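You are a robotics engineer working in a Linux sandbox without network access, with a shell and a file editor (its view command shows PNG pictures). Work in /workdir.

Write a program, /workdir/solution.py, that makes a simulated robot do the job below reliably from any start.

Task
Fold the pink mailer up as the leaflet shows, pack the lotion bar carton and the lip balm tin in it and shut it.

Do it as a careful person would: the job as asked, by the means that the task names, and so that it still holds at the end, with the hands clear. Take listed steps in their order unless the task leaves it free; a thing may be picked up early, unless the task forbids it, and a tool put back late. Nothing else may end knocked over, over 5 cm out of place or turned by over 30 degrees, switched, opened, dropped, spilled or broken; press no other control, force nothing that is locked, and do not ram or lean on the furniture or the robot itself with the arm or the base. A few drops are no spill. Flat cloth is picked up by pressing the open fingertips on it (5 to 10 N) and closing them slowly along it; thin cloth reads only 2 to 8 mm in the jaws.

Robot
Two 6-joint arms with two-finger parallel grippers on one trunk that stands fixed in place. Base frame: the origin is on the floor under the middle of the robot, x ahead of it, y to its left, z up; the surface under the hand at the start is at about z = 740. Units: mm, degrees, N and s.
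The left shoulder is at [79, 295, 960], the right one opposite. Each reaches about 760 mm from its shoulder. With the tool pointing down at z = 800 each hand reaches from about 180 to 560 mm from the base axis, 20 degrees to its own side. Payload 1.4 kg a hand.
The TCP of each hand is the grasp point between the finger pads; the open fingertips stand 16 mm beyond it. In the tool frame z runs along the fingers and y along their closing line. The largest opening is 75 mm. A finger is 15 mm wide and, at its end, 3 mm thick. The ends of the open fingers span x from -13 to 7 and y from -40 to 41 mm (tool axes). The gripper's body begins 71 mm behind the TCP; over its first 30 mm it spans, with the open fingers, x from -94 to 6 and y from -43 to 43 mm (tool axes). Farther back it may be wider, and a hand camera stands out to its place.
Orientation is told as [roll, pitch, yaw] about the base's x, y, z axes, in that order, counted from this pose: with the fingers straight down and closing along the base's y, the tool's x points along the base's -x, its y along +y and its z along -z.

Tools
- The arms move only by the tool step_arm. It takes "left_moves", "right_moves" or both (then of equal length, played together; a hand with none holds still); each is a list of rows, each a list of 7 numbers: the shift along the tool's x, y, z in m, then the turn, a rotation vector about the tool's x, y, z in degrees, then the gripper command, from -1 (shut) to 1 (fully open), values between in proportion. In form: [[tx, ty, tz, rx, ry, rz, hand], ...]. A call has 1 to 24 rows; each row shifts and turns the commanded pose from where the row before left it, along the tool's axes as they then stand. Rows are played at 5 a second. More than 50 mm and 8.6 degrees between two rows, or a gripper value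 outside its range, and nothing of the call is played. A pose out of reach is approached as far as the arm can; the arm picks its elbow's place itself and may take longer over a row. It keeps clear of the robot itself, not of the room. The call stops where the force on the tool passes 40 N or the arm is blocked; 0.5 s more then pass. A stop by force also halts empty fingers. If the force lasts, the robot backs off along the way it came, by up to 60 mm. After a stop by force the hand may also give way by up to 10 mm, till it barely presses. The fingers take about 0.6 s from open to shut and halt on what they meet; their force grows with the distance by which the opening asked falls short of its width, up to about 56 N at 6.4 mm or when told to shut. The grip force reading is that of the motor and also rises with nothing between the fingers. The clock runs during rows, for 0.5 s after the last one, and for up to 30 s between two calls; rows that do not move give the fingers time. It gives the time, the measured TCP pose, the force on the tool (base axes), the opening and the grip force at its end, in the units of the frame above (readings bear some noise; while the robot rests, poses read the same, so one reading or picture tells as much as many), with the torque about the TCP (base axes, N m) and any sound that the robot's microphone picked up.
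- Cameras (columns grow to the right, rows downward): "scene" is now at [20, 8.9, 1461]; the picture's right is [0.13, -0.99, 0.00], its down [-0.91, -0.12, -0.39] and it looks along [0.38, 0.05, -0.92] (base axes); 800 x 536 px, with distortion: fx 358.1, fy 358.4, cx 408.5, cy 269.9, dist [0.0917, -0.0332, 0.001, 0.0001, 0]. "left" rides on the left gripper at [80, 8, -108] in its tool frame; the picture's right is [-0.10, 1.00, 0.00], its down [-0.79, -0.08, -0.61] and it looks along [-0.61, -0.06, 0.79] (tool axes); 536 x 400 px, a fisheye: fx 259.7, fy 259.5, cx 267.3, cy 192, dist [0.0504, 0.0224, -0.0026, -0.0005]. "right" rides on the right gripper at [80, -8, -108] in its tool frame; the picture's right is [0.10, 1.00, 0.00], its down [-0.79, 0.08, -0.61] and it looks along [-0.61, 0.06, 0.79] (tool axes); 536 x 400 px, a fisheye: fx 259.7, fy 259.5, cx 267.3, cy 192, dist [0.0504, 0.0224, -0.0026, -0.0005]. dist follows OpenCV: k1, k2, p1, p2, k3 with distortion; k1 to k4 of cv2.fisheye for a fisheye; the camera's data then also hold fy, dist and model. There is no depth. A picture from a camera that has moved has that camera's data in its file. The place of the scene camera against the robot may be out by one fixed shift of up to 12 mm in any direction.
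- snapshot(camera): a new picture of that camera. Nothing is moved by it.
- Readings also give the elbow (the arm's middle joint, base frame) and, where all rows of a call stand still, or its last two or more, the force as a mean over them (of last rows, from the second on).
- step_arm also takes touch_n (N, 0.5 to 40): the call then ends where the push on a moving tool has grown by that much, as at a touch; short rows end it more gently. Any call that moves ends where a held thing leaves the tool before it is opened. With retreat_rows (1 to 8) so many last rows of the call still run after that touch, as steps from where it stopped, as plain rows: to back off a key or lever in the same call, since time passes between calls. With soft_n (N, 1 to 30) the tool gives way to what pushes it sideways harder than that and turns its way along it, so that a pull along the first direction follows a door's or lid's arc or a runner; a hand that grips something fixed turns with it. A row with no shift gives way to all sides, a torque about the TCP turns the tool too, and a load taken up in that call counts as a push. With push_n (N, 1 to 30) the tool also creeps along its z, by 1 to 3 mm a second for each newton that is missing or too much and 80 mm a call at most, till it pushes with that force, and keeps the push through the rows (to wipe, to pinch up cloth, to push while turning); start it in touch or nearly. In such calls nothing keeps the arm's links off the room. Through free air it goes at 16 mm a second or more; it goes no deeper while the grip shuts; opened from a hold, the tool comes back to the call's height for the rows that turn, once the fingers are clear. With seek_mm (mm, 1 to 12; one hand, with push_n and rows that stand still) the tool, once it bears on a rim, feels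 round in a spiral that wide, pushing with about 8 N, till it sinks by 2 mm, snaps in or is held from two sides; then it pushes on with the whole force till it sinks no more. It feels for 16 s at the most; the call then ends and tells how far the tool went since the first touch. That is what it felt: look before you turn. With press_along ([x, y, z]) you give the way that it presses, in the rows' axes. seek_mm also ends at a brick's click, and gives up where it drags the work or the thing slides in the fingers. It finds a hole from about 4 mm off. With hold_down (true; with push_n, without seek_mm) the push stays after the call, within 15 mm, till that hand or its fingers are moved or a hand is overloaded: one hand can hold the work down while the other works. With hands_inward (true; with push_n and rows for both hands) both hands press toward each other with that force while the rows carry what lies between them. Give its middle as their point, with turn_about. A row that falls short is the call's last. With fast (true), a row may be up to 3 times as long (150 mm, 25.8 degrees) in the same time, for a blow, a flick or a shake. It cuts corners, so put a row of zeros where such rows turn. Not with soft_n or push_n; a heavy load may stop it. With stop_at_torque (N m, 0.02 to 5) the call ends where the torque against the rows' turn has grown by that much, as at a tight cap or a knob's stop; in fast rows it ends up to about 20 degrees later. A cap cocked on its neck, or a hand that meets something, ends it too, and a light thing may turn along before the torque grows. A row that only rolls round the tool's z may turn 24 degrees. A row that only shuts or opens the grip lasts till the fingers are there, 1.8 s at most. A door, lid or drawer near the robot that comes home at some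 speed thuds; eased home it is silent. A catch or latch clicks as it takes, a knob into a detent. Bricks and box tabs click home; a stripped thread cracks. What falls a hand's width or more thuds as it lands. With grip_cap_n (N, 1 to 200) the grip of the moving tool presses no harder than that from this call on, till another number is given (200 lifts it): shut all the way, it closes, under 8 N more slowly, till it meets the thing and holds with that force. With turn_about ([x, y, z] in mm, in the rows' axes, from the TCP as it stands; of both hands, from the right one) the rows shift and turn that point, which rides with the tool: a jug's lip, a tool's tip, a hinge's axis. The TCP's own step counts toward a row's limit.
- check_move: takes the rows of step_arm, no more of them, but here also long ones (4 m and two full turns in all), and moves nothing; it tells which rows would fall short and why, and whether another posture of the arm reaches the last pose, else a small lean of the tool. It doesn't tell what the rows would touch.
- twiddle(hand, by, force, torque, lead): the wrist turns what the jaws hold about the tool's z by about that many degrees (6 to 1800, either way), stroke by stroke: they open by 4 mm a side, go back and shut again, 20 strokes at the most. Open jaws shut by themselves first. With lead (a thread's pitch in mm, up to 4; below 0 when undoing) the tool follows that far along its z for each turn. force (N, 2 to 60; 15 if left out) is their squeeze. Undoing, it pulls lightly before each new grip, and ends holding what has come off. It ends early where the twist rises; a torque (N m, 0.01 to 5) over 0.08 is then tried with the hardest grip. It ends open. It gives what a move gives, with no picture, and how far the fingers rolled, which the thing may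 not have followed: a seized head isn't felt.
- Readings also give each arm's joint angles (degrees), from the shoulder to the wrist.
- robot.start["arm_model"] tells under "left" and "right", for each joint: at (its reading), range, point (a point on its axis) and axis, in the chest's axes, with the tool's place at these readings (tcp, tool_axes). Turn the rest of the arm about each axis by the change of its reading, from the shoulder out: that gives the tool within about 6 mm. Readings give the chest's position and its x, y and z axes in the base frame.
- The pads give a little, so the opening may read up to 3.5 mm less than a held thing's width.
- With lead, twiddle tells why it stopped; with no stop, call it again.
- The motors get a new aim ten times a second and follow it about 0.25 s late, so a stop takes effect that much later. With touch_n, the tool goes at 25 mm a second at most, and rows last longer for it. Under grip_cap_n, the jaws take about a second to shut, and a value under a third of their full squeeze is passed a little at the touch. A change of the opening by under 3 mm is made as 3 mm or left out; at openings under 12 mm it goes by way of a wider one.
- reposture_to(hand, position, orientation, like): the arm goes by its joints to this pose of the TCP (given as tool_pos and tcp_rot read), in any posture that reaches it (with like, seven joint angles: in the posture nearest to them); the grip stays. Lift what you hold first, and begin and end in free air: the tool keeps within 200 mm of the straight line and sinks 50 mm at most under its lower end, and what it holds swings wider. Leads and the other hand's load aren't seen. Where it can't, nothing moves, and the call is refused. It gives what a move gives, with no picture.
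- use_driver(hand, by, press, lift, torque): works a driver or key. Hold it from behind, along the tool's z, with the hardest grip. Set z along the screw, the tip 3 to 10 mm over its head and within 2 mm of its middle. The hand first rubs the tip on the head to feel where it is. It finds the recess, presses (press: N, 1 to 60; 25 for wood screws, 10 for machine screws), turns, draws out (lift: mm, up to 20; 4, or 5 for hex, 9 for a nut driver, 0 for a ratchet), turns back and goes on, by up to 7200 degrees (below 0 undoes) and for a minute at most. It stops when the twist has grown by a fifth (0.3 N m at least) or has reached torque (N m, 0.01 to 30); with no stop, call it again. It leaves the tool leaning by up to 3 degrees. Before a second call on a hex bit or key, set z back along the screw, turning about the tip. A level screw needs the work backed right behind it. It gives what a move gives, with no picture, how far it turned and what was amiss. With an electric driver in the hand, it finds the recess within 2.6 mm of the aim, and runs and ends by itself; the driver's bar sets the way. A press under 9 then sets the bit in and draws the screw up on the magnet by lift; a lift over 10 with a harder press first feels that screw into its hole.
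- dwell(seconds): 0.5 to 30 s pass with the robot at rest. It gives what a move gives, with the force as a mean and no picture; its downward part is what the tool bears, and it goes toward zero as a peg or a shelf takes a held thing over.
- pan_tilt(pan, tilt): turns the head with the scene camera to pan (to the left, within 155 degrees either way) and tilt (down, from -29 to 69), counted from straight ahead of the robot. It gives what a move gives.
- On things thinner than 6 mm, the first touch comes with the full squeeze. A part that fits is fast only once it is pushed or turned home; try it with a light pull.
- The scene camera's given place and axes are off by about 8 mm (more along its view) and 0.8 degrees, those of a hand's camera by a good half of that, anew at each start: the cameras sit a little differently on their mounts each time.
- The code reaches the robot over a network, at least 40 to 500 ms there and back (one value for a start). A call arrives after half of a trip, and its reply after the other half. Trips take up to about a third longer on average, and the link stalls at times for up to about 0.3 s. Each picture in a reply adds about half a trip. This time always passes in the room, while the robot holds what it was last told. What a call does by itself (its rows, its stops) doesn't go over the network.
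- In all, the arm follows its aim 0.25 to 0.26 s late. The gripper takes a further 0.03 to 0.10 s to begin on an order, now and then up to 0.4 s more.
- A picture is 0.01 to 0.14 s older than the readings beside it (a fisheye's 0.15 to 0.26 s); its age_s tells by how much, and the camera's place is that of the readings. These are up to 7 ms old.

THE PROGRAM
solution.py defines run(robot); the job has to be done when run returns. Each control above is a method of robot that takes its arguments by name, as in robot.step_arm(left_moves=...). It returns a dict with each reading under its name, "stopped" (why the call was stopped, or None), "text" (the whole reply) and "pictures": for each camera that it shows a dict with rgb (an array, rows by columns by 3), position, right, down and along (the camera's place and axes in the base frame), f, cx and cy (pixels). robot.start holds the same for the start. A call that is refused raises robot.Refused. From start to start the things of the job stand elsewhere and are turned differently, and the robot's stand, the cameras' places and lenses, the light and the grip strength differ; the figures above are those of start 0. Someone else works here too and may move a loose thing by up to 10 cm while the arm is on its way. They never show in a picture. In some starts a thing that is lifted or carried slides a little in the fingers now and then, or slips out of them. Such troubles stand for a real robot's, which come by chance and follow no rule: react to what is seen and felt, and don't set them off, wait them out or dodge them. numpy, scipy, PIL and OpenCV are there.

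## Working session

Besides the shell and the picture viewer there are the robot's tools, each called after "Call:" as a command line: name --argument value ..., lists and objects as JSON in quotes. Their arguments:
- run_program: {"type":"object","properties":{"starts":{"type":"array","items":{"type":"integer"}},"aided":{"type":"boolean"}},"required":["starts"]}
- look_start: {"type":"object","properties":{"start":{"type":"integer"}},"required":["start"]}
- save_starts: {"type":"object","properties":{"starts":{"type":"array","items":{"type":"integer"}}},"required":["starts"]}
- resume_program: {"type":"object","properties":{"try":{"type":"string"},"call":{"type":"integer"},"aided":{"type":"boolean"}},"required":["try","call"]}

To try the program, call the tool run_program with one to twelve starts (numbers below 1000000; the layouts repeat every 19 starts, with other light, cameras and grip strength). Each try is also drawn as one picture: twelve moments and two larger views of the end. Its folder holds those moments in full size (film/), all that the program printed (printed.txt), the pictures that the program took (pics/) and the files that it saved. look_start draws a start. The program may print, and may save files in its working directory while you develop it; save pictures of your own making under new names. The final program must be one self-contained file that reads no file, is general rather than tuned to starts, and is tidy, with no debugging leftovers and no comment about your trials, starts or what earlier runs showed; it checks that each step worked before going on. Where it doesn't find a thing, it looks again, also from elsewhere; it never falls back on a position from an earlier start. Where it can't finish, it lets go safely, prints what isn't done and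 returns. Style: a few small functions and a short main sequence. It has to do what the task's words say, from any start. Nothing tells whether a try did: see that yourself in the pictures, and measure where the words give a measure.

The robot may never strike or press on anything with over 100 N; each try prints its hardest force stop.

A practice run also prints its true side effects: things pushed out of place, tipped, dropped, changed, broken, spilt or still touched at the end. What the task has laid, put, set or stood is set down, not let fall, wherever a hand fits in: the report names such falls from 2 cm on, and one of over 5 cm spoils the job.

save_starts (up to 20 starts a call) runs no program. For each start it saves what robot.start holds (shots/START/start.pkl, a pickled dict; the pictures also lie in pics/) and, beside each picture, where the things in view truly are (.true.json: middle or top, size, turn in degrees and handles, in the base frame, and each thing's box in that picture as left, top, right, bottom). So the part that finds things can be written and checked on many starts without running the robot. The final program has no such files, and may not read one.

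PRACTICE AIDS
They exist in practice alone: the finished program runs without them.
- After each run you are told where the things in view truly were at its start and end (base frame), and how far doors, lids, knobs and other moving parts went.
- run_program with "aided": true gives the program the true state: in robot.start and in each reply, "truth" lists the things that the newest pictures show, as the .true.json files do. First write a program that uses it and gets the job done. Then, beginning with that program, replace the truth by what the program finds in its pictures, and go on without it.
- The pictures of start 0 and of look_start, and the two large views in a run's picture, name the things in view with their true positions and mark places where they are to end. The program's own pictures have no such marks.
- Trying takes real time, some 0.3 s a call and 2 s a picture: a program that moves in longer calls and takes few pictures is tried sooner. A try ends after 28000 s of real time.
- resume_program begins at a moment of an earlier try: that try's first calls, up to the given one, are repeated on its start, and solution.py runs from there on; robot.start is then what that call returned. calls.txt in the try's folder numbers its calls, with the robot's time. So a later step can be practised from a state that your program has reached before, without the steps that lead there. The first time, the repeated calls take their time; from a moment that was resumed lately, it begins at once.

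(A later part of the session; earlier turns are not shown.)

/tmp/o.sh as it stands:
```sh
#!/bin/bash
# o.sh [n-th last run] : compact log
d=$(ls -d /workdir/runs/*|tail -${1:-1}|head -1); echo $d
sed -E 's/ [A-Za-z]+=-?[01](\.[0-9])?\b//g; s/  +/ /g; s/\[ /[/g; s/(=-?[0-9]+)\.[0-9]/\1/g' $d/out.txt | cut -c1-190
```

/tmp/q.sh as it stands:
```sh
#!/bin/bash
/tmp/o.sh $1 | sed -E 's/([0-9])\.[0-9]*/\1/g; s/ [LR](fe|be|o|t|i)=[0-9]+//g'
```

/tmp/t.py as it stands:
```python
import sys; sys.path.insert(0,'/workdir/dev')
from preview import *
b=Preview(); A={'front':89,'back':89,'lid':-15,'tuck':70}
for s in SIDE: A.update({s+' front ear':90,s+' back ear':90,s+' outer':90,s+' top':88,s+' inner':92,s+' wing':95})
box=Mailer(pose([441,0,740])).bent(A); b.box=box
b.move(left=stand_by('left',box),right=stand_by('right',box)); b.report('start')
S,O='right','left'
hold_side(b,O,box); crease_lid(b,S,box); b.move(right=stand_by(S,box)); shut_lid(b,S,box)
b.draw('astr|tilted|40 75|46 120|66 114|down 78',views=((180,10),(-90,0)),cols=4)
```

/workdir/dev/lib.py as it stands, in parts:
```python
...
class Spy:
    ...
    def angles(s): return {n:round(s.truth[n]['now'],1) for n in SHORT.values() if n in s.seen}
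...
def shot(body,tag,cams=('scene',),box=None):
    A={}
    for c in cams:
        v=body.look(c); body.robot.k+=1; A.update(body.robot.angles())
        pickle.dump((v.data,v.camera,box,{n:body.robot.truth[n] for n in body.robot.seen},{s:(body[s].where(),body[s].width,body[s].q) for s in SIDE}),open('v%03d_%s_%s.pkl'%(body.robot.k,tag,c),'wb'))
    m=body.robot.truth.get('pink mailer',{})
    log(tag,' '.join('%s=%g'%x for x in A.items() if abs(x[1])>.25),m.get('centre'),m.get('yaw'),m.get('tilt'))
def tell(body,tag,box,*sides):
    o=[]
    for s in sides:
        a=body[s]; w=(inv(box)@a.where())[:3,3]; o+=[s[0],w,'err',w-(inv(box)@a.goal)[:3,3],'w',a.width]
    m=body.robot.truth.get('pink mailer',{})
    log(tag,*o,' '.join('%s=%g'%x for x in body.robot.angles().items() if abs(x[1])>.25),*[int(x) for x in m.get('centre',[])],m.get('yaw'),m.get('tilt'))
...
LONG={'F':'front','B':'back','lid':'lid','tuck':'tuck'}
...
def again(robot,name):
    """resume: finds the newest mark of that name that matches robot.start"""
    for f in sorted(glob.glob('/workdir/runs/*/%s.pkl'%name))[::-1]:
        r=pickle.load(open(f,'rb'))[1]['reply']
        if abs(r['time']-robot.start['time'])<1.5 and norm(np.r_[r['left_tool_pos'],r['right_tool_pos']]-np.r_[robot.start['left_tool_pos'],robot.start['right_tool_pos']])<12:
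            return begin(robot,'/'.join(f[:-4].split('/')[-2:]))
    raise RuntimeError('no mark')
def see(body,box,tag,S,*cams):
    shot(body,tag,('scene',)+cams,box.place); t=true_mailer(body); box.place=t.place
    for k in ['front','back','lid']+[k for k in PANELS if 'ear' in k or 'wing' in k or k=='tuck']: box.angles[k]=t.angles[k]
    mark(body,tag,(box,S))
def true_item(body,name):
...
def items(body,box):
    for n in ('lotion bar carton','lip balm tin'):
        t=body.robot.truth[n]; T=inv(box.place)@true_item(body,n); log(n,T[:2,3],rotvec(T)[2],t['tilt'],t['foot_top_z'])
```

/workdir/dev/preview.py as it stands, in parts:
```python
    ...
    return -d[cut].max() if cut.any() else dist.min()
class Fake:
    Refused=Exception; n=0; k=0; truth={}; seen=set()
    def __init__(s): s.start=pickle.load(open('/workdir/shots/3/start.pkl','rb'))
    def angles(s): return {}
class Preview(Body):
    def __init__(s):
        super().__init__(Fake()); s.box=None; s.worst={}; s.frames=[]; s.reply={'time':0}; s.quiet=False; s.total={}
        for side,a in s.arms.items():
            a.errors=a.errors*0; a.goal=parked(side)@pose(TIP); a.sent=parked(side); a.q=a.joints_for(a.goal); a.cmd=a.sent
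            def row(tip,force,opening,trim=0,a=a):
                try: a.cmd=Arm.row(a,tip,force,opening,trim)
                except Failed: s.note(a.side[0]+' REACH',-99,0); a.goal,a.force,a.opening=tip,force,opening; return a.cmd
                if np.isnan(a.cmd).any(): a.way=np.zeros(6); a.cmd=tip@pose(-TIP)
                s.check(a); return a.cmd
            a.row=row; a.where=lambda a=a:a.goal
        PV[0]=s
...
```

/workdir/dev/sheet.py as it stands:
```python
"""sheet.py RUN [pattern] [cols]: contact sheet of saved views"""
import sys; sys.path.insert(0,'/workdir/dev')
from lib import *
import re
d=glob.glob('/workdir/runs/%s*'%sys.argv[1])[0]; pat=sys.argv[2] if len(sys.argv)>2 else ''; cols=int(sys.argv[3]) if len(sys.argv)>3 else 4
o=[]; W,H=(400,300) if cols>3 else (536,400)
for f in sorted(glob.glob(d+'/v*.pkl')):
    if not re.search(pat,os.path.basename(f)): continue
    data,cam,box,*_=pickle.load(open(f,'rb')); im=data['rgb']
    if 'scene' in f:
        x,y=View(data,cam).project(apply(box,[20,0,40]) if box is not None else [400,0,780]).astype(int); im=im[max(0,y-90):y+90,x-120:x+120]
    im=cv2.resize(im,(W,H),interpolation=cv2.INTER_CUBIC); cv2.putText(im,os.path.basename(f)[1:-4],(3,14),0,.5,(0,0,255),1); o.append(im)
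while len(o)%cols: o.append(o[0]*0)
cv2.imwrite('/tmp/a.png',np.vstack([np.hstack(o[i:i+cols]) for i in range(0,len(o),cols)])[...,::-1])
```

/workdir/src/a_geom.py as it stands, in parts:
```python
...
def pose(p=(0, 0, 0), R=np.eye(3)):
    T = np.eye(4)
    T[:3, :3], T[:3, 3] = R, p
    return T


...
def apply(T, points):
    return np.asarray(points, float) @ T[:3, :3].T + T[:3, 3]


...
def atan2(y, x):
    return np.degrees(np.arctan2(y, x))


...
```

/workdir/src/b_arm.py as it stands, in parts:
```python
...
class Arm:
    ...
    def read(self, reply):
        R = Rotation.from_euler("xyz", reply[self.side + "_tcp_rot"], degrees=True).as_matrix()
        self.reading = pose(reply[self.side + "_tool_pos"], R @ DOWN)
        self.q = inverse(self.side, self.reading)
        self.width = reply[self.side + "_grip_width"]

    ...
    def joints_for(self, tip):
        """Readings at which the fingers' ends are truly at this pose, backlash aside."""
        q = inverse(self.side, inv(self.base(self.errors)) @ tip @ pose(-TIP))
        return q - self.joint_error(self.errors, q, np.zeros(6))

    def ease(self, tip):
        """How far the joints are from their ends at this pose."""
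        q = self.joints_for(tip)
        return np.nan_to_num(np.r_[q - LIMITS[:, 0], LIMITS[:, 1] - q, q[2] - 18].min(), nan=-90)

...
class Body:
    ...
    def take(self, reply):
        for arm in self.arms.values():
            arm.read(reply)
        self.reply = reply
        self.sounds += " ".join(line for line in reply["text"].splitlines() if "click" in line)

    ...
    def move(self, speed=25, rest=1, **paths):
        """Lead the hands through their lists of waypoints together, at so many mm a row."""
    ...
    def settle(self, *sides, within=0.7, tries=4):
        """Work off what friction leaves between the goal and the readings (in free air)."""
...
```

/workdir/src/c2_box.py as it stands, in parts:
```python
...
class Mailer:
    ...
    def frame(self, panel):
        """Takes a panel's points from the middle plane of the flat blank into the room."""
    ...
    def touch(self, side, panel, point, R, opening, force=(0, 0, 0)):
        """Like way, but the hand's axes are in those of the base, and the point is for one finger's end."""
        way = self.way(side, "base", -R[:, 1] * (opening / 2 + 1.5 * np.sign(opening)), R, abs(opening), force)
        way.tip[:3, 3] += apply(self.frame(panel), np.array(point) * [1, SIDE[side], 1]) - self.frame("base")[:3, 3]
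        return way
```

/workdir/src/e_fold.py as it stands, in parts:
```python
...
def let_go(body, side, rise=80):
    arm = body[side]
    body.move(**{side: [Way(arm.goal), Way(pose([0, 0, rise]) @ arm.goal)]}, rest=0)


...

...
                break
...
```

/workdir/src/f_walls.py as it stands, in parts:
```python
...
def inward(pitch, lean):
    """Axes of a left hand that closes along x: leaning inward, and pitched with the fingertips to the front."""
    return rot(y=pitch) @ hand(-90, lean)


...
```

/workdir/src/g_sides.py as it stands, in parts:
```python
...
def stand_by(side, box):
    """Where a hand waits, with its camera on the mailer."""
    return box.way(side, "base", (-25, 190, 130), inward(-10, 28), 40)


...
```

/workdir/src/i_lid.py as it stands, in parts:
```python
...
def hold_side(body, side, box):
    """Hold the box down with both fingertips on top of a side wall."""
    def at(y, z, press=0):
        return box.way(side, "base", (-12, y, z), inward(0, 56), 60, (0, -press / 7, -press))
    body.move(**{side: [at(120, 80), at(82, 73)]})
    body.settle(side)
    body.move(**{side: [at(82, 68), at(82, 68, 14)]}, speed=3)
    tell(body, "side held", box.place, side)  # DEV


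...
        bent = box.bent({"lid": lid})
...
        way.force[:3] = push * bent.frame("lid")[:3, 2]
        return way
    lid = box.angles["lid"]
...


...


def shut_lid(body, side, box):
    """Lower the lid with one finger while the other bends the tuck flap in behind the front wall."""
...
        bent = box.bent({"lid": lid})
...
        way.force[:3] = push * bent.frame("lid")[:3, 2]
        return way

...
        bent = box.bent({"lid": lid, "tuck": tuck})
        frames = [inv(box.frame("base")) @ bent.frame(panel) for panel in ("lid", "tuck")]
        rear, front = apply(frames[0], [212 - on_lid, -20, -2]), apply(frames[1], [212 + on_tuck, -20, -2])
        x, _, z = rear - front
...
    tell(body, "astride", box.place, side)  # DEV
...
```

View /tmp/a.png

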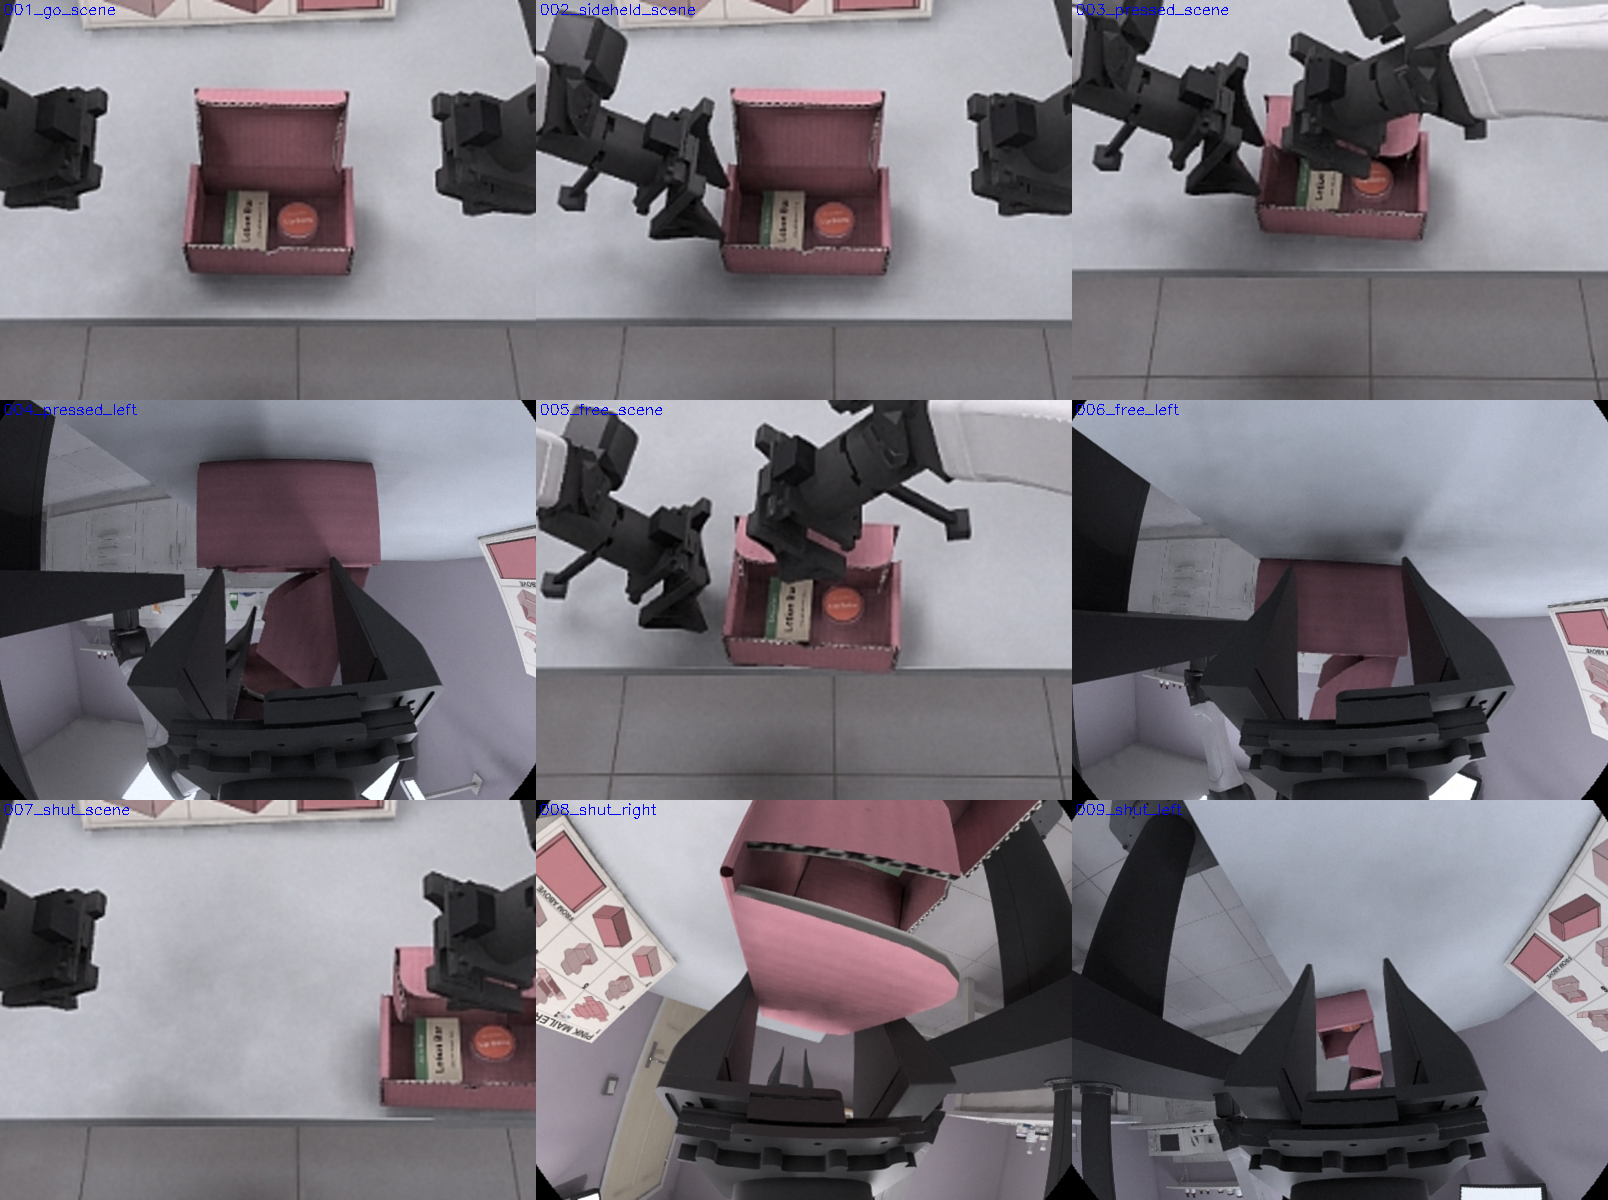

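```bash
cd /workdir; python3 - <<'E'
s=open('src/i_lid.py').read()
s=s.replace('at(84, 73)','at(82, 73)').replace('[at(84, 68), at(84, 68, 14)]','[at(82, 68), at(82, 68, 14)]')
i=s.index('# Angles of the lid and the tuck flap')
s=s[:i]+'''def crease_lid(body, side, box):
    """Push the lid down once, so that its crease gives."""
    def at(lid, gap=0, y=-20, push=0):
        bent = box.bent({"lid": lid})
        way = bent.touch(side, "lid", (196, y, -4 - gap), inward(0, 45), 0)
        way.force[:3] = push * bent.frame("lid")[:3, 2]
        return way
    lid = box.angles["lid"]
    body.move(**{side: [at(lid, 22, y) for y in (130, 60, -20)]}, speed=20, rest=0)
    tell(body, "behind", box.place, side)  # DEV
    lead(body, side, [at(lid, push=push) for lid, push in ((lid, 0.5), (5, 1.5), (25, 2.5), (45, 3), (62, 3), (74, 3))])
    tell(body, "creased", box.place, side, OTHER[side])  # DEV
    body.move(**{side: [at(60), at(40), at(25, 15), at(25, 15, 130)]}, speed=15, rest=0)
    box.angles["lid"] = 35


# Angles of the lid and the tuck flap, each finger's distance from the crease between them, the pushes on both.
CLOSING = [(40, 80, 24, 42, 0.5, 0.5), (42, 100, 26, 40, 0.7, 2), (46, 117, 28, 37, 1, 2),
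           (56, 117, 28, 35, 2, 2), (66, 115, 28, 32, 2.5, 2)]


def shut_lid(body, side, box):
    """Lower the lid with one finger while the other bends the tuck flap in behind the front wall."""
    def on_lid(lid, pitch, push):
        bent = box.bent({"lid": lid})
        way = bent.touch(side, "lid", (184, -20, -5), inward(pitch, 42), 64)
        way.force[:3] = push * bent.frame("lid")[:3, 2]
        return way

    def fork(lid, tuck, on_lid, on_tuck, down=0, push=0, above=0):
        bent = box.bent({"lid": lid, "tuck": tuck})
        frames = [inv(box.frame("base")) @ bent.frame(panel) for panel in ("lid", "tuck")]
        rear, front = apply(frames[0], [212 - on_lid, -20, -2]), apply(frames[1], [212 + on_tuck, -20, -2])
        x, _, z = rear - front
        return bent.way(side, "base", (rear + front) / 2 + [0, 0, 3 + above], inward(-atan2(z, x), 42), np.hypot(x, z),
                        down * frames[0][:3, 2] + push * frames[1][:3, 2])
    lid, tuck = box.angles["lid"], box.angles["tuck"]
    body.move(**{side: [fork(lid, tuck, 20, 42, above=above) for above in (50, 10)]}, speed=20)
    body.settle(side, within=1.5)
    tell(body, "astride", box.place, side)  # DEV
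    lead(body, side, [fork(lid, tuck, 20, 42)] + [fork(*row) for row in CLOSING])
    tell(body, "tucked", box.place, side, OTHER[side])  # DEV
    box.angles["tuck"] = 100
    lead(body, side, [on_lid(*row) for row in ((68, -25, 2.5), (78, -10, 3), (86, 0, 4), (91, 0, 6))])
    tell(body, "down", box.place, side, OTHER[side])  # DEV
    box.angles.update(lid=90, tuck=90)
'''
open('src/i_lid.py','w').write(s)
s=open('src/e_fold.py').read()
s+='''

def lead(body, side, ways, most=5):
    """Lead a hand through waypoints against the card's spring, pushing harder where it trails."""
    extra = np.zeros(3)
    for way in ways:
        for _ in range(3):
            step = Way(way.tip, way.opening, way.force[:3] + extra)
            step.box = getattr(way, "box", None)  # DEV
            body.move(**{side: step}, speed=5)
            lag = body[side].lag()
            tell(body, "  lead %s" % extra, pose([440, 0, 740]), side)  # DEV
            if norm(lag) < 4:
                break
            extra = np.clip(extra + lag * [0.09, 0.12, 0.18], -most, most)
'''
open('src/e_fold.py','w').write(s)
E
sed -i 's/hold_side(b,O,box); /hold_side(b,O,box); crease_lid(b,S,box); b.move(right=stand_by(S,box)); /' /tmp/t.py; python3 /tmp/t.py
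cat > solution.py <<'E'
import sys; sys.path.insert(0,'/workdir/dev')
from lib import *
@quiet
def run(robot):
    body,(box,S)=again(robot,'wings'); O=OTHER[S]; see(body,box,'go',S)
    hold_side(body,O,box); crease_lid(body,S,box); body.move(**{S:stand_by(S,box)}); see(body,box,'creased',S,S)
    shut_lid(body,S,box); shot(body,'pressed',('scene',O))
    let_go(body,S,70); shot(body,'free',('scene',O))
    let_go(body,O,40); body.move(left=stand_by('left',box),right=stand_by('right',box))
    body.take(body.robot.dwell(seconds=5)); see(body,box,'shut',S,S)
E
```

```text
start          
side held      
behind         far -589
creased        far -585, r finger/tuck -27, r tip/lid -21, r finger/lid -5, r body/tuck 6, r tip/tuck -10
astride        r tip/lid -18
tucked         r tip/tuck -24
down           hands 54
```

Call:
resume_program --try "070_start7" --call 353 --aided true

```text
start 7: the program ran to its end; ended at 672 s after 7 calls; force stops 0; side effects: mailer left roll is still touched; picture: runs/072_start7/film.png
truly, at the start (base frame, mm): pink mailer middle [451.0, -112.0, 741.0], turned -119.0 degrees; lotion bar carton middle [564.0, 212.0, 749.0], turned -99.0 degrees; pink mailer inside top [454.0, -114.0, 743.0], turned -119.0 degrees; lip balm tin middle [575.0, -368.0, 748.0], turned -84.0 degrees; pink mailer right inner wall middle [360.0, -274.0, 741.0], turned to -0.0 degrees (shut 90.0, open 0.0); pink mailer right wall top middle [376.0, -245.0, 741.0], turned to -0.0 degrees (shut 90.0, open 0.0); pink mailer right outer wall middle [393.0, -216.0, 741.0], turned to -0.0 degrees (shut 90.0, open 0.0); pink mailer right back ear middle [469.0, -245.0, 741.0], turned to 0.0 degrees (shut 90.0, open 0.0)
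truly, at the end (base frame, mm): pink mailer middle [438.0, 3.0, 741.0], turned -91.0 degrees; lotion bar carton middle [444.0, 30.0, 752.0], turned -2.0 degrees; pink mailer inside top [442.0, 3.0, 743.0], turned -91.0 degrees; lip balm tin middle [446.0, -29.0, 752.0], turned -86.0 degrees; pink mailer left wall top middle [440.0, 88.0, 802.0], turned to 94.7 degrees (shut 90.0, open 0.0); pink mailer left outer wall middle [440.0, 91.0, 772.0], turned to 90.1 degrees (shut 90.0, open 0.0); pink mailer left inner wall middle [440.0, 85.0, 772.0], turned to 85.8 degrees (shut 90.0, open 0.0); pink mailer left front ear middle [411.0, 89.0, 771.0], turned to 89.6 degrees (shut 90.0, open 0.0); pink mailer left lid wing middle [483.0, 75.0, 857.0], turned to 99.5 degrees (shut 90.0, open 0.0); pink mailer front wall middle [386.0, 4.0, 772.0], turned to 89.5 degrees (shut 90.0, open 0.0); pink mailer back wall middle [489.0, 2.0, 772.0], turned to 90.6 degrees (shut 90.0, open 0.0); pink mailer lid middle [502.0, 1.0, 851.0], turned to -15.9 degrees (shut 90.0, open 0.0); pink mailer right wall top middle [436.0, -82.0, 803.0], turned to 86.3 degrees (shut 90.0, open 0.0); pink mailer right lid wing middle [479.0, -70.0, 856.0], turned to 103.5 degrees (shut 90.0, open 0.0); pink mailer tuck flap middle [493.0, 1.0, 914.0], turned to 69.7 degrees (shut 90.0, open 0.0); pink mailer right outer wall middle [436.0, -86.0, 772.0], turned to 89.6 degrees (shut 90.0, open 0.0)
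truly, parts that move: pink mailer right inner wall turns from 90 (shut) to 0 (open) degrees: -0 at the start, -0 to 93 on the way, 93 at the end; pink mailer right wall top turns from 90 (shut) to 0 (open) degrees: -0 at the start, -0 to 86.3 on the way, 86.3 at the end; pink mailer right outer wall turns from 90 (shut) to 0 (open) degrees: -0 at the start, -0 to 89.6 on the way, 89.6 at the end; pink mailer right back ear turns from 90 (shut) to 0 (open) degrees: 0 at the start, 0 to 0 on the way, 0 at the end; pink mailer left wall top turns from 90 (shut) to 0 (open) degrees: 81.1 at the start, 81.1 to 94.7 on the way, 94.7 at the end; pink mailer left lid wing turns from 90 (shut) to 0 (open) degrees: 99.6 at the start, 99.5 to 99.6 on the way, 99.5 at the end; pink mailer right lid wing turns from 90 (shut) to 0 (open) degrees: 103.6 at the start, 103.5 to 103.6 on the way, 103.5 at the end; pink mailer left outer wall turns from 90 (shut) to 0 (open) degrees: 89.6 at the start, 89.6 to 90.1 on the way, 90.1 at the end
```

```bash
cd /workdir; /tmp/q.sh | sed -E 's/ (F|B|Lw|Rw)=[0-9]+//g'; python3 dev/sheet.py 072 '' 5
```

```text
/workdir/runs/072_start7
go lid=-15 tuck=69 [438, 2, 741] -91 0
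MARK go call 354 t 661
side held l [-11 79 69] err [0 -2 -0] w 60 lid=-15 tuck=69 438 3 741 -91 0
File "b_arm.py", line 165, in move | aims.append({side: (self[side].row(p.tip, p.force, p.opening), p.opening) for side, p in points.items()}) | File "b_arm.py", line 92, in row | raise Fail
lib.Failed: a pose is out of the right arm's reach
```

View /tmp/a.png

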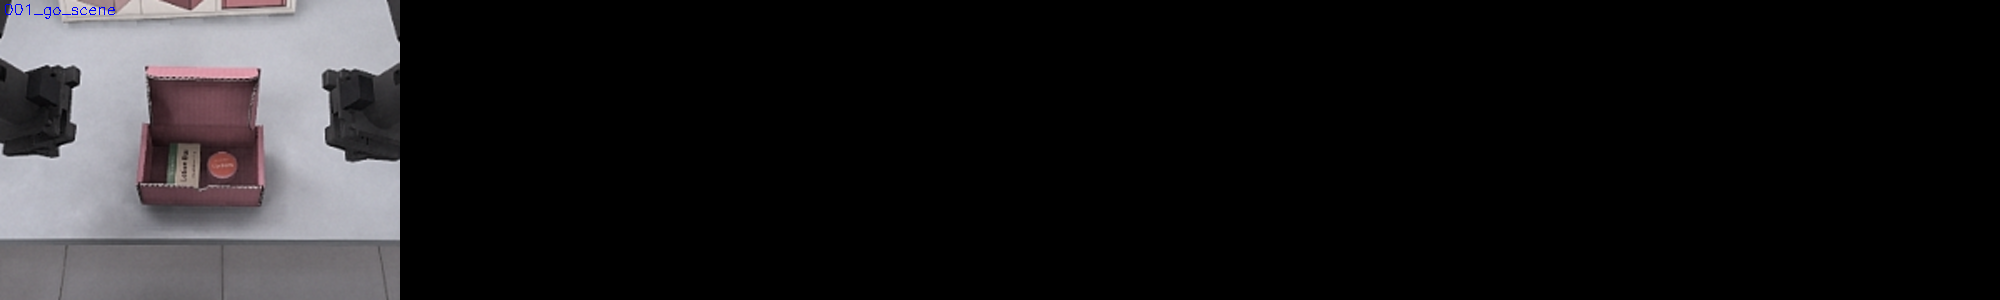

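```bash
cd /workdir; python3 - <<'E'
s=open('dev/preview.py').read()
s=s.replace("a.errors=a.errors*0;","a.errors=CAL[side].errors.copy() if CAL else a.errors*0;")
s=s.replace("class Fake:","CAL=pickle.load(open('/workdir/runs/050_start%s/cal.pkl'%os.environ.get('CAL','7'),'rb'))[1]['arms']\nclass Fake:")
open('dev/preview.py','w').write(s)
E
python3 - <<'E'
import sys; sys.path.insert(0,'/workdir/dev')
from preview import *
for f in glob.glob('/workdir/runs/050*/cal.pkl'):
    for s,a in pickle.load(open(f,'rb'))[1]['arms'].items(): print(s,a.errors)
E
python3 /tmp/t.py
```

```text
left [-0.42 -0.6  -2.97  1.08 -7.19 -0.7   0.08  0.41 -0.22 -0.75 -4.64  0.15  2.1   0.24 -0.2  -0.49  0.04 -0.02  0.5   0.2   0.04 -2.17]
right [-0.33 -0.32 -0.99  2.32 -0.2  -2.08  0.36 -0.13  0.11  0.41 -4.38  2.57  2.74  0.69  0.12  0.02  0.01  0.02  0.87  0.25  0.02  1.64]
left [ 0.9   0.31  1.74  1.62 14.96  3.57  0.8   0.68 -1.12  0.13 -2.71 -0.93 -4.88  0.39  0.11 -0.31 -0.   -0.02  0.99  0.22  0.06 -4.3 ]
right [-0.29 -0.02  0.05  1.2  11.79 12.38 -0.66 -0.72 -0.84  0.79 -3.59  0.32 -1.24  0.17  0.18  0.67  0.05  0.01  1.13  0.21  0.04 -0.53]
start          
side held      
behind         far -589
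creased        far -585, r finger/tuck -27, r tip/lid -21, r finger/lid -5, r body/tuck 6, r tip/tuck -10
astride        r tip/lid -18
tucked         r tip/tuck -24
down           hands 54
```

```bash
cd /workdir; cat > /tmp/t5.py <<'E'
import sys; sys.path.insert(0,'/workdir/dev')
from lib import *
n,d,(box,S)=pickle.load(open('/workdir/runs/072_start7/go.pkl','rb')); a=d['arms']['right']
print(box.angles, a.joints_for(a.goal))
for y in (130,60,-20):
    w=box.touch('right','lid',(196,y,-26),inward(0,45),0); print(w.tip[:3,3],a.joints_for(w.tip),a.ease(w.tip))
E
python3 /tmp/t5.py; grep -n "def lead" -A14 src/e_fold.py | head -5; cat runs/072_start7/calls.txt | tail -8
```

```text
{'base': 0.0, 'front': 0.0, 'back': 0.0, 'lid': -15.9, 'tuck': 69.7, 'left front ear': 89.5, 'right front ear': 89.4, 'left back ear': 0.0, 'right back ear': 0.0, 'left outer': 90, 'right outer': 90, 'left top': 86, 'right top': 86, 'left inner': 94, 'right inner': 94, 'left wing': 99.6, 'right wing': 103.6} [ 10.9  12.7 113.7  38.7  62.3 -78.4]
[ 625.6 -136.3  693.7] [nan nan nan nan nan nan] -90.0
[627.7 -66.3 693.7] [nan nan nan nan nan nan] -90.0
[630.1  13.6 693.7] [nan nan nan nan nan nan] -90.0
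48:def lead(body, side, ways, most=5):
49-    """Lead a hand through waypoints against the card's spring, pushing harder where it trails."""
50-    extra = np.zeros(3)
51-    for way in ways:
52-        for _ in range(3):
353 662.1 s snapshot
354 662.4 s snapshot
355 664.8 s step_arm
356 665.9 s step_arm
357 667.0 s step_arm
358 668.1 s step_arm
359 669.1 s step_arm
360 671.4 s step_arm
```

```bash
cd /workdir; python3 - <<'E'
s=open('dev/lib.py').read()
s=s.replace("k=='tuck']: box.angles[k]=t.angles[k]","k=='tuck']:\n        if k in [LONG.get(n) for n in body.robot.truth]: box.angles[k]=t.angles[k]")
open('dev/lib.py','w').write(s)
E
sed -i 's/at(82, /at(83, /g' src/i_lid.py
```

```text
(no output)
```

Call:
resume_program --try "070_start7" --call 353 --aided true

```text
start 7: the program ran to its end; ended at 762 s after 68 calls; force stops 0; side effects: none; picture: runs/073_start7/film.png
truly, at the start (base frame, mm): pink mailer middle [451.0, -112.0, 741.0], turned -119.0 degrees; lotion bar carton middle [564.0, 212.0, 749.0], turned -99.0 degrees; pink mailer inside top [454.0, -114.0, 743.0], turned -119.0 degrees; lip balm tin middle [575.0, -368.0, 748.0], turned -84.0 degrees; pink mailer right inner wall middle [360.0, -274.0, 741.0], turned to -0.0 degrees (shut 90.0, open 0.0); pink mailer right wall top middle [376.0, -245.0, 741.0], turned to -0.0 degrees (shut 90.0, open 0.0); pink mailer right outer wall middle [393.0, -216.0, 741.0], turned to -0.0 degrees (shut 90.0, open 0.0); pink mailer right back ear middle [469.0, -245.0, 741.0], turned to 0.0 degrees (shut 90.0, open 0.0)
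truly, at the end (base frame, mm): pink mailer middle [436.0, -1.0, 741.0], turned -93.0 degrees; pink mailer right wall top middle [431.0, -86.0, 803.0], turned to 86.3 degrees (shut 90.0, open 0.0); pink mailer left wall top middle [440.0, 84.0, 803.0], turned to 81.5 degrees (shut 90.0, open 0.0); pink mailer right lid wing middle [429.0, -72.0, 815.0], turned to 103.2 degrees (shut 90.0, open 0.0); pink mailer left lid wing middle [436.0, 73.0, 814.0], turned to 99.4 degrees (shut 90.0, open 0.0); pink mailer right outer wall middle [431.0, -89.0, 772.0], turned to 89.6 degrees (shut 90.0, open 0.0); pink mailer left outer wall middle [440.0, 88.0, 772.0], turned to 89.6 degrees (shut 90.0, open 0.0); pink mailer right inner wall middle [432.0, -82.0, 773.0], turned to 93.0 degrees (shut 90.0, open 0.0); pink mailer left inner wall middle [440.0, 81.0, 774.0], turned to 97.8 degrees (shut 90.0, open 0.0); pink mailer tuck flap middle [380.0, 2.0, 853.0], turned to 55.5 degrees (shut 90.0, open 0.0); pink mailer lid middle [446.0, -1.0, 832.0], turned to 52.6 degrees (shut 90.0, open 0.0); pink mailer front wall middle [385.0, 2.0, 772.0], turned to 90.9 degrees (shut 90.0, open 0.0)
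truly, parts that move: pink mailer right inner wall turns from 90 (shut) to 0 (open) degrees: -0 at the start, -0 to 93 on the way, 93 at the end; pink mailer right wall top turns from 90 (shut) to 0 (open) degrees: -0 at the start, -0 to 86.3 on the way, 86.3 at the end; pink mailer right outer wall turns from 90 (shut) to 0 (open) degrees: -0 at the start, -0 to 89.6 on the way, 89.6 at the end; pink mailer right back ear turns from 90 (shut) to 0 (open) degrees: 0 at the start, 0 to 0 on the way, 0 at the end; pink mailer left wall top turns from 90 (shut) to 0 (open) degrees: 81.1 at the start, 81.1 to 81.5 on the way, 81.5 at the end; pink mailer left lid wing turns from 90 (shut) to 0 (open) degrees: 99.6 at the start, 99.4 to 99.6 on the way, 99.4 at the end; pink mailer right lid wing turns from 90 (shut) to 0 (open) degrees: 103.6 at the start, 103.2 to 103.6 on the way, 103.2 at the end; pink mailer left outer wall turns from 90 (shut) to 0 (open) degrees: 89.6 at the start, 89.6 to 90.4 on the way, 89.6 at the end
```

```bash
cd /workdir; /tmp/q.sh | sed -E 's/ (F|B|Lw|Rw)=[0-9]+//g'; python3 dev/sheet.py 073 '' 5
```

```text
/workdir/runs/073_start7
go lid=-15 tuck=69 [438, 2, 741] -91 0
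MARK go call 354 t 661
side held l [-10 85 71 ] err [1 2 1] w 60 lid=-15 tuck=69 438 2 741 -91 0
behind r [94 20 135] err [-3 0 -0] w 0 lid=-15 tuck=69 438 2 741 -91 0
 lead [0 0 0] r [80 13 136] err [-0 -3 -5] w 0 lid=-8 tuck=69 438 2 741 -91 0
 lead [0 0 0] r [81 13 136] err [0 -3 -5] w 0 lid=-8 tuck=69 438 2 741 -91 0
 lead [-0 0 1] r [82 17 142] err [1 0 0] w 0 lid=-10 tuck=69 438 2 741 -91 0
 lead [-0 0 1] r [50 20 148] err [-0 2 3 ] w 0 lid=5 tuck=69 438 2 741 -91 0
 lead [0 0 1] r [50 20 148] err [-1 2 3] w 0 lid=5 tuck=69 438 2 741 -91 0
 lead [0 0 0] r [49 20 149 ] err [-1 2 3] w 0 lid=5 tuck=69 438 2 741 -91 0
 lead [0 -0 0] r [22 17 135] err [-0 -1 -4] w 0 lid=26 tuck=69 438 2 741 -91 0
 lead [0 -0 0] r [22 17 135] err [-0 -1 -4] w 0 lid=26 tuck=69 438 2 741 -91 0
 lead [0 0 1] r [22 17 135] err [-0 -1 -4] w 0 lid=26 tuck=69 438 2 741 -91 0
 lead [0 0 2] r [5 18 127] err [7 -1 3] w 0 lid=39 tuck=69 438 2 741 -91 0
 lead [-0 0 1] r [3 20 127] err [5 0 3] w 0 lid=41 tuck=69 438 2 741 -91 0
 lead [-0 0 1 ] r [0 20 125] err [2 0 1] w 0 lid=43 tuck=69 438 2 741 -91 0
 lead [-0 0 1 ] r [-26 16 99] err [-9 -3 -4] w 0 lid=68 tuck=69 438 2 741 -91 0
 lead [0 0 1] r [-21 19 101] err [-4 -0 -3 ] w 0 lid=66 tuck=69 438 2 741 -91 0
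 lead [0 0 2] r [-21 20 102] err [-4 0 -2] w 0 lid=65 tuck=69 438 2 741 -91 0
 lead [1 0 2] r [-13 22 97 ] err [10 2 8] w 0 lid=66 tuck=69 438 2 741 -91 0
 lead [0 0 1] r [-17 21 92] err [6 1 3] w 0 lid=71 tuck=69 438 2 741 -91 0
 lead [-0 0 0] r [-24 18 84] err [-0 -1 -3] w 0 lid=77 tuck=69 438 2 741 -91 0
creased r [-28 18 84] err [-0 -1 -3] w 0 l [-10 85 70] err [1 2 1] w 60 lid=77 tuck=69 438 2 741 -91
creased lid=42 tuck=69 [438, 2, 741] -91 0
MARK creased call 383 t 706
astride r [-30 20 133] err [-1 0 -0] w 55 lid=42 tuck=69 438 1 741 -91 0
 lead [0 0 0] r [-27 19 125] err [-2 -0 1] w 55 lid=42 tuck=69 438 1 741 -91 0
 lead [0 0 0] r [-25 17 120] err [-6 -2 -1] w 55 lid=46 tuck=69 438 1 741 -91 0
 lead [0 0 0] r [-22 18 120] err [-2 -1 -1] w 55 lid=47 tuck=69 438 1 741 -91 0
 lead [0 0 0] r [-23 16 106] err [-8 -2 -7] w 47 lid=56 tuck=88 438 1 741 -91 0
 lead [1 0 1] r [-17 19 114] err [-2 0 0] w 47 lid=51 tuck=96 438 1 741 -91 0
 lead [1 0 1] r [-15 21 108] err [-3 1 1] w 37 lid=54 tuck=115 439 1 741 -91 0
 lead [1 0 1] r [-14 20 108] err [-2 1 1] w 37 lid=54 tuck=115 439 1 741 -91 0
 lead [1 0 1] r [-20 21 99] err [-2 1 3] w 37 lid=60 tuck=112 439 1 741 -91 0
 lead [1 0 0] r [-20 21 99] err [-2 1 3] w 37 lid=60 tuck=112 439 1 741 -91 0
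 lead [2 -0 0] r [-21 21 97] err [-2 1 2] w 37 lid=61 tuck=112 439 1 741 -91 0
 lead [2 -0 -0] r [-25 19 84] err [-2 0 0] w 35 lid=67 tuck=111 439 1 741 -91 0
tucked r [-30 20 84] err [-2 0 0] w 35 l [-10 84 70] err [2 1 1] w 60 lid=67 tuck=111 439 1 741 -
 lead [0 0 0] r [-22 18 92] err [17 -1 13] w 65 lid=47 tuck=91 438 1 741 -92 0
 lead [-1 0 -2] r [-22 18 92] err [16 -2 13] w 65 lid=48 tuck=89 438 1 741 -92 0
 lead [-3 0 -4] r [-22 17 92] err [16 -2 13] w 65 lid=48 tuck=89 438 1 741 -92 0
 lead [-4 0 -5 ] r [-13 17 102] err [33 -2 27] w 66 lid=41 tuck=91 438 1 741 -92 0
 lead [-5 1 -5 ] r [-13 17 102] err [33 -2 27] w 66 lid=41 tuck=91 438 1 741 -92 0
 lead [-5 1 -5 ] r [-13 17 102] err [32 -2 27] w 66 lid=41 tuck=91 438 1 741 -92 0
 STOP stopped in row 4 (right hand): the held thing left the tool; the commanded pose is now the measured one
 lead [-5 1 -5 ] r [-36 19 70] err [12 -0 -0] w 63 lid=84 tuck=54 436 0 742 -93 0
 lead [-5 1 -4] r [-36 19 70] err [12 -0 -0] w 63 lid=84 tuck=54 436 0 742 -93 0
 lead [-5 1 -4] r [-36 19 70] err [12 -0 -0] w 63 lid=85 tuck=54 436 0 742 -93 0
 lead [-5 2 -4] r [-36 20 69] err [13 -0 4] w 63 lid=86 tuck=47 436 0 741 -93 0
 lead [-5 2 -5 ] r [-36 20 69] err [13 -0 4] w 63 lid=86 tuck=47 436 0 741 -93 0
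 lead [-5 2 -5 ] r [-36 20 69] err [13 -0 4] w 63 lid=86 tuck=47 436 0 741 -93 0
down r [-41 19 69] err [13 -0 4] w 63 l [-10 85 70] err [2 1 0] w 60 lid=86 tuck=47 436 0 741 -
pressed lid=86 tuck=47 [436, 0, 741] -93 0
free lid=52 tuck=55 [436, 0, 742] -93 0
shut lid=52 tuck=55 [436, -1, 741] -93 0
MARK shut call 421 t 761
```

View /tmp/a.png

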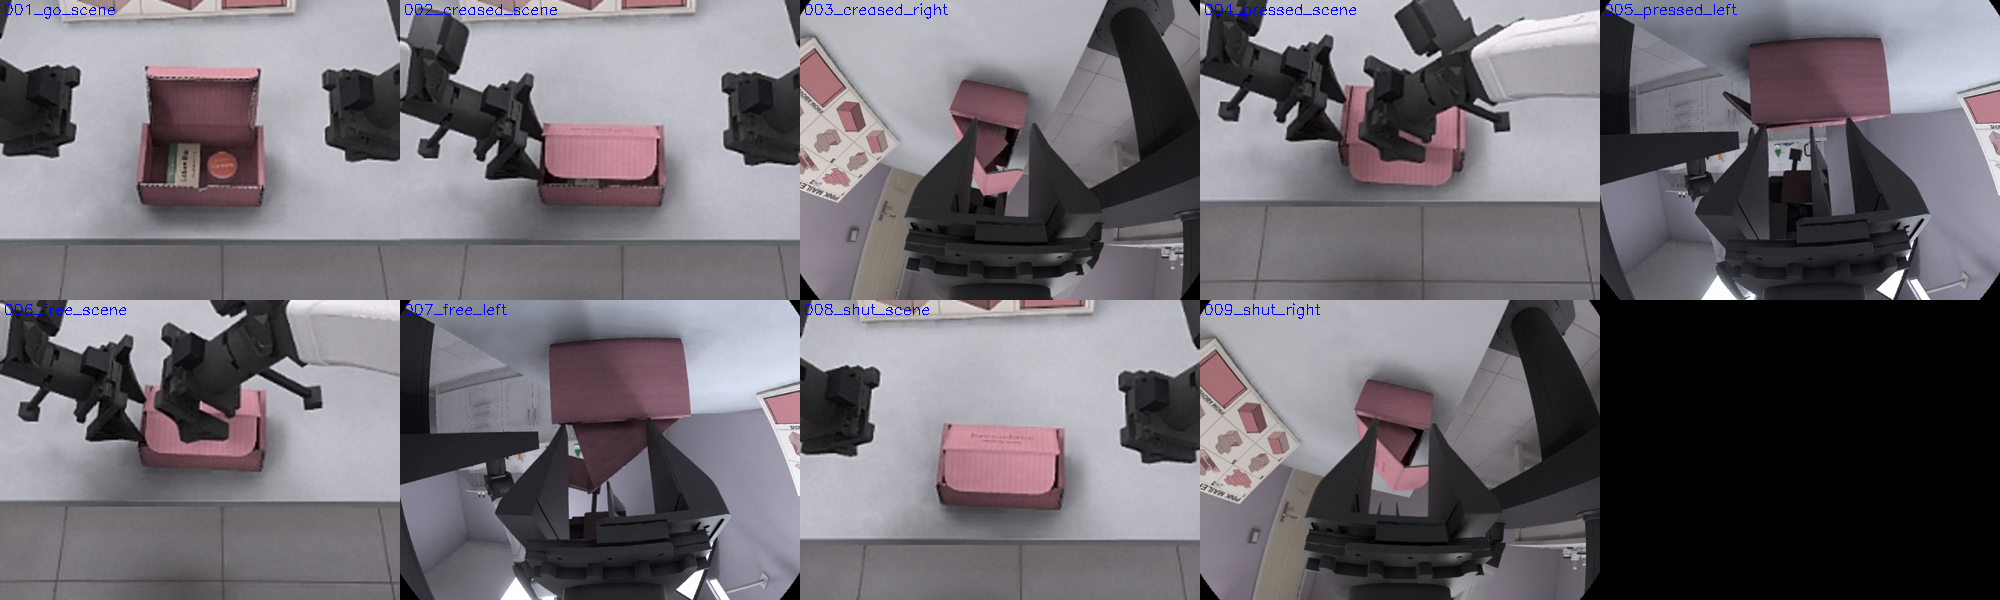

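```bash
cd /workdir; python3 - <<'E'
s=open('src/i_lid.py').read()
i=s.index('# Angles of the lid and the tuck flap')
s=s[:i]+'''def shut_lid(body, side, box):
    """Pinch the tuck flap toward the lid, lower it in behind the front wall, and press the lid home."""
    def on_lid(lid, pitch, opening, push):
        bent = box.bent({"lid": lid})
        way = bent.touch(side, "lid", (181, -20, -5), inward(pitch, 42), opening)
        way.force[:3] = push * bent.frame("lid")[:3, 2]
        return way

    def astride(lid, tuck, push=0, above=0):
        bent = box.bent({"lid": lid, "tuck": tuck})
        top, flap = (inv(box.frame("base")) @ bent.frame(panel) for panel in ("lid", "tuck"))
        rear, front = apply(top, [181, -20, -2]), apply(flap, [241, -20, -2])
        x, _, z = rear - front
        return bent.way(side, "base", (rear + front) / 2 + [0, 0, 3 + above], inward(-atan2(z, x), 42), np.hypot(x, z),
                        push * top[:3, 2])
    lid, tuck = box.angles["lid"], box.angles["tuck"]
    body.move(**{side: [astride(lid, tuck, above=above) for above in (50, 10)]}, speed=20)
    body.settle(side, within=1.5)
    tell(body, "astride", box.place, side)  # DEV
    lead(body, side, [astride(*row) for row in ((lid, tuck), (43, 92), (45, 116), (57, 116, 1), (68, 116, 2))])
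    tell(body, "tucked", box.place, side, OTHER[side])  # DEV
    box.angles["tuck"] = 104
    body.move(**{side: on_lid(66, -31, 47, 2)}, speed=5, rest=3)
    tell(body, "opened", box.place, side)  # DEV
    lead(body, side, [on_lid(*row) for row in ((72, -10, 56, 2.5), (84, 0, 60, 4))])
    body.move(**{side: on_lid(91, 0, 60, 8)}, speed=4, rest=3)
    tell(body, "down", box.place, side, OTHER[side])  # DEV
    box.angles.update(lid=90, tuck=90)
'''
open('src/i_lid.py','w').write(s)
E
python3 /tmp/t.py | tail -4
cat > solution.py <<'E'
import sys; sys.path.insert(0,'/workdir/dev')
from lib import *
@quiet
def run(robot):
    body,(box,S)=again(robot,'creased'); O=OTHER[S]; see(body,box,'go',S)
    shut_lid(body,S,box); shot(body,'pressed',('scene',O))
    let_go(body,S,70); shot(body,'free',('scene',O))
    let_go(body,O,40); body.move(left=stand_by('left',box),right=stand_by('right',box))
    body.take(body.robot.dwell(seconds=10)); see(body,box,'shut',S,S)
E
```

```text
astride        r tip/lid -18, r J4 6
tucked         r tip/lid -30, r tip/tuck -27
opened         
down           
```

Call:
resume_program --try "073_start7" --call 383 --aided true

```text
start 7: the program ran to its end; ended at 765 s after 37 calls; force stops 0; side effects: none; picture: runs/074_start7/film.png
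truly, at the start (base frame, mm): pink mailer middle [451.0, -112.0, 741.0], turned -119.0 degrees; lotion bar carton middle [564.0, 212.0, 749.0], turned -99.0 degrees; pink mailer inside top [454.0, -114.0, 743.0], turned -119.0 degrees; lip balm tin middle [575.0, -368.0, 748.0], turned -84.0 degrees; pink mailer right inner wall middle [360.0, -274.0, 741.0], turned to -0.0 degrees (shut 90.0, open 0.0); pink mailer right wall top middle [376.0, -245.0, 741.0], turned to -0.0 degrees (shut 90.0, open 0.0); pink mailer right outer wall middle [393.0, -216.0, 741.0], turned to -0.0 degrees (shut 90.0, open 0.0); pink mailer right back ear middle [469.0, -245.0, 741.0], turned to 0.0 degrees (shut 90.0, open 0.0)
truly, at the end (base frame, mm): pink mailer middle [439.0, 0.0, 741.0], turned -91.0 degrees; pink mailer right wall top middle [437.0, -85.0, 803.0], turned to 86.3 degrees (shut 90.0, open 0.0); pink mailer left wall top middle [441.0, 85.0, 803.0], turned to 81.1 degrees (shut 90.0, open 0.0); pink mailer right outer wall middle [437.0, -88.0, 772.0], turned to 89.6 degrees (shut 90.0, open 0.0); pink mailer left outer wall middle [441.0, 89.0, 772.0], turned to 89.6 degrees (shut 90.0, open 0.0); pink mailer right inner wall middle [437.0, -81.0, 773.0], turned to 93.0 degrees (shut 90.0, open 0.0); pink mailer left inner wall middle [441.0, 82.0, 774.0], turned to 98.1 degrees (shut 90.0, open 0.0); pink mailer lid middle [439.0, 0.0, 800.0], turned to 91.5 degrees (shut 90.0, open 0.0); pink mailer front wall middle [387.0, 2.0, 772.0], turned to 89.3 degrees (shut 90.0, open 0.0); pink mailer back wall middle [490.0, -1.0, 772.0], turned to 91.1 degrees (shut 90.0, open 0.0)
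truly, parts that move: pink mailer right inner wall turns from 90 (shut) to 0 (open) degrees: -0 at the start, -0 to 93 on the way, 93 at the end; pink mailer right wall top turns from 90 (shut) to 0 (open) degrees: -0 at the start, -0 to 86.3 on the way, 86.3 at the end; pink mailer right outer wall turns from 90 (shut) to 0 (open) degrees: -0 at the start, -0 to 89.6 on the way, 89.6 at the end; pink mailer right back ear turns from 90 (shut) to 0 (open) degrees: 0 at the start, 0 to 0 on the way, 0 at the end; pink mailer left wall top turns from 90 (shut) to 0 (open) degrees: 81.1 at the start, 81.1 to 81.1 on the way, 81.1 at the end; pink mailer left lid wing turns from 90 (shut) to 0 (open) degrees: 99.6 at the start, 99.4 to 99.6 on the way, 99.4 at the end; pink mailer right lid wing turns from 90 (shut) to 0 (open) degrees: 103.6 at the start, 103.3 to 103.6 on the way, 103.3 at the end; pink mailer left outer wall turns from 90 (shut) to 0 (open) degrees: 89.6 at the start, 89.6 to 90.4 on the way, 89.6 at the end
```

```bash
cd /workdir; /tmp/q.sh | sed -E 's/ (F|B|Lw|Rw)=[0-9]+//g'; python3 dev/sheet.py 074 'pres|free|shut' 6
```

```text
/workdir/runs/074_start7
go lid=42 tuck=69 [438, 2, 741] -91 0
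MARK go call 384 t 706
astride r [-21 22 134] err [-1 2 2] w 52 lid=42 tuck=69 438 1 741 -91 0
 lead [0 0 0] r [-18 20 122] err [-3 1 -0] w 52 lid=45 tuck=69 438 1 741 -91 0
 lead [0 0 0] r [-22 17 113] err [-9 -1 -3] w 43 lid=52 tuck=74 438 1 741 -91 0
 lead [0 0 0] r [-20 20 115] err [-7 0 -1] w 43 lid=51 tuck=75 438 1 741 -91 0
 lead [1 0 0] r [-18 19 117] err [-5 0 0] w 43 lid=50 tuck=77 438 1 741 -91 0
 lead [2 0 0] r [-16 19 113 ] err [-6 0 1] w 35 lid=52 tuck=104 439 1 741 -91 0
 lead [2 0 0] r [-14 19 112] err [-4 -0 1] w 35 lid=52 tuck=108 439 1 741 -91 0
 lead [3 0 0] r [-13 18 112] err [-3 -0 1] w 35 lid=52 tuck=108 439 1 741 -91 0
 lead [3 0 -0] r [-25 19 91] err [-7 -0 -5] w 35 lid=68 tuck=103 439 1 741 -91 0
 lead [4 0 0] r [-23 19 94 ] err [-5 -0 -2] w 35 lid=66 tuck=106 439 1 741 -91 0
 lead [4 0 1] r [-20 18 97] err [-3 -0 1] w 35 lid=64 tuck=111 439 1 741 -91 0
 lead [4 0 1] r [-22 22 87] err [-0 2 5] w 35 lid=66 tuck=114 439 1 741 -91 0
 lead [4 -0 0] r [-22 21 86 ] err [-0 1 4 ] w 35 lid=67 tuck=115 439 1 741 -91 0
 lead [4 -0 -0] r [-22 21 85] err [-0 1 3] w 35 lid=67 tuck=114 439 1 741 -91 0
tucked r [-27 21 85] err [-0 1 3] w 35 l [-10 84 70] err [2 1 1] w 60 lid=67 tuck=114 439 1 741
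opened r [-33 20 80] err [-1 0 -0] w 48 lid=66 tuck=104 439 1 741 -91 0
 lead [0 0 0] r [-32 21 85] err [4 0 3] w 54 lid=69 tuck=103 439 1 741 -91 0
 lead [-0 -0 -0] r [-40 18 78] err [-2 -1 -3] w 54 lid=76 tuck=100 439 1 741 -91 0
 lead [-0 0 0] r [-40 18 78] err [-3 -2 -4 ] w 54 lid=76 tuck=100 439 1 741 -91 0
 lead [0 0 0] r [-43 18 69] err [0 -2 -3] w 60 lid=87 tuck=92 439 1 741 -91 0
 lead [0 0 1] r [-43 18 69] err [-0 -2 -3] w 60 lid=87 tuck=92 439 1 741 -91 0
 lead [0 0 2] r [-45 19 70] err [-1 -1 -3] w 60 lid=87 tuck=92 439 1 741 -91 0
down r [-51 19 65] err [-1 -0 -0 ] w 60 l [-10 84 70] err [2 1 1] w 60 lid=91 tuck=88 439 1 741 -
pressed lid=91 tuck=88 [439, 1, 741] -91 0
free lid=91 tuck=88 [439, 1, 741] -91 0
shut lid=91 tuck=88 [439, 0, 741] -91 0
MARK shut call 420 t 764
```

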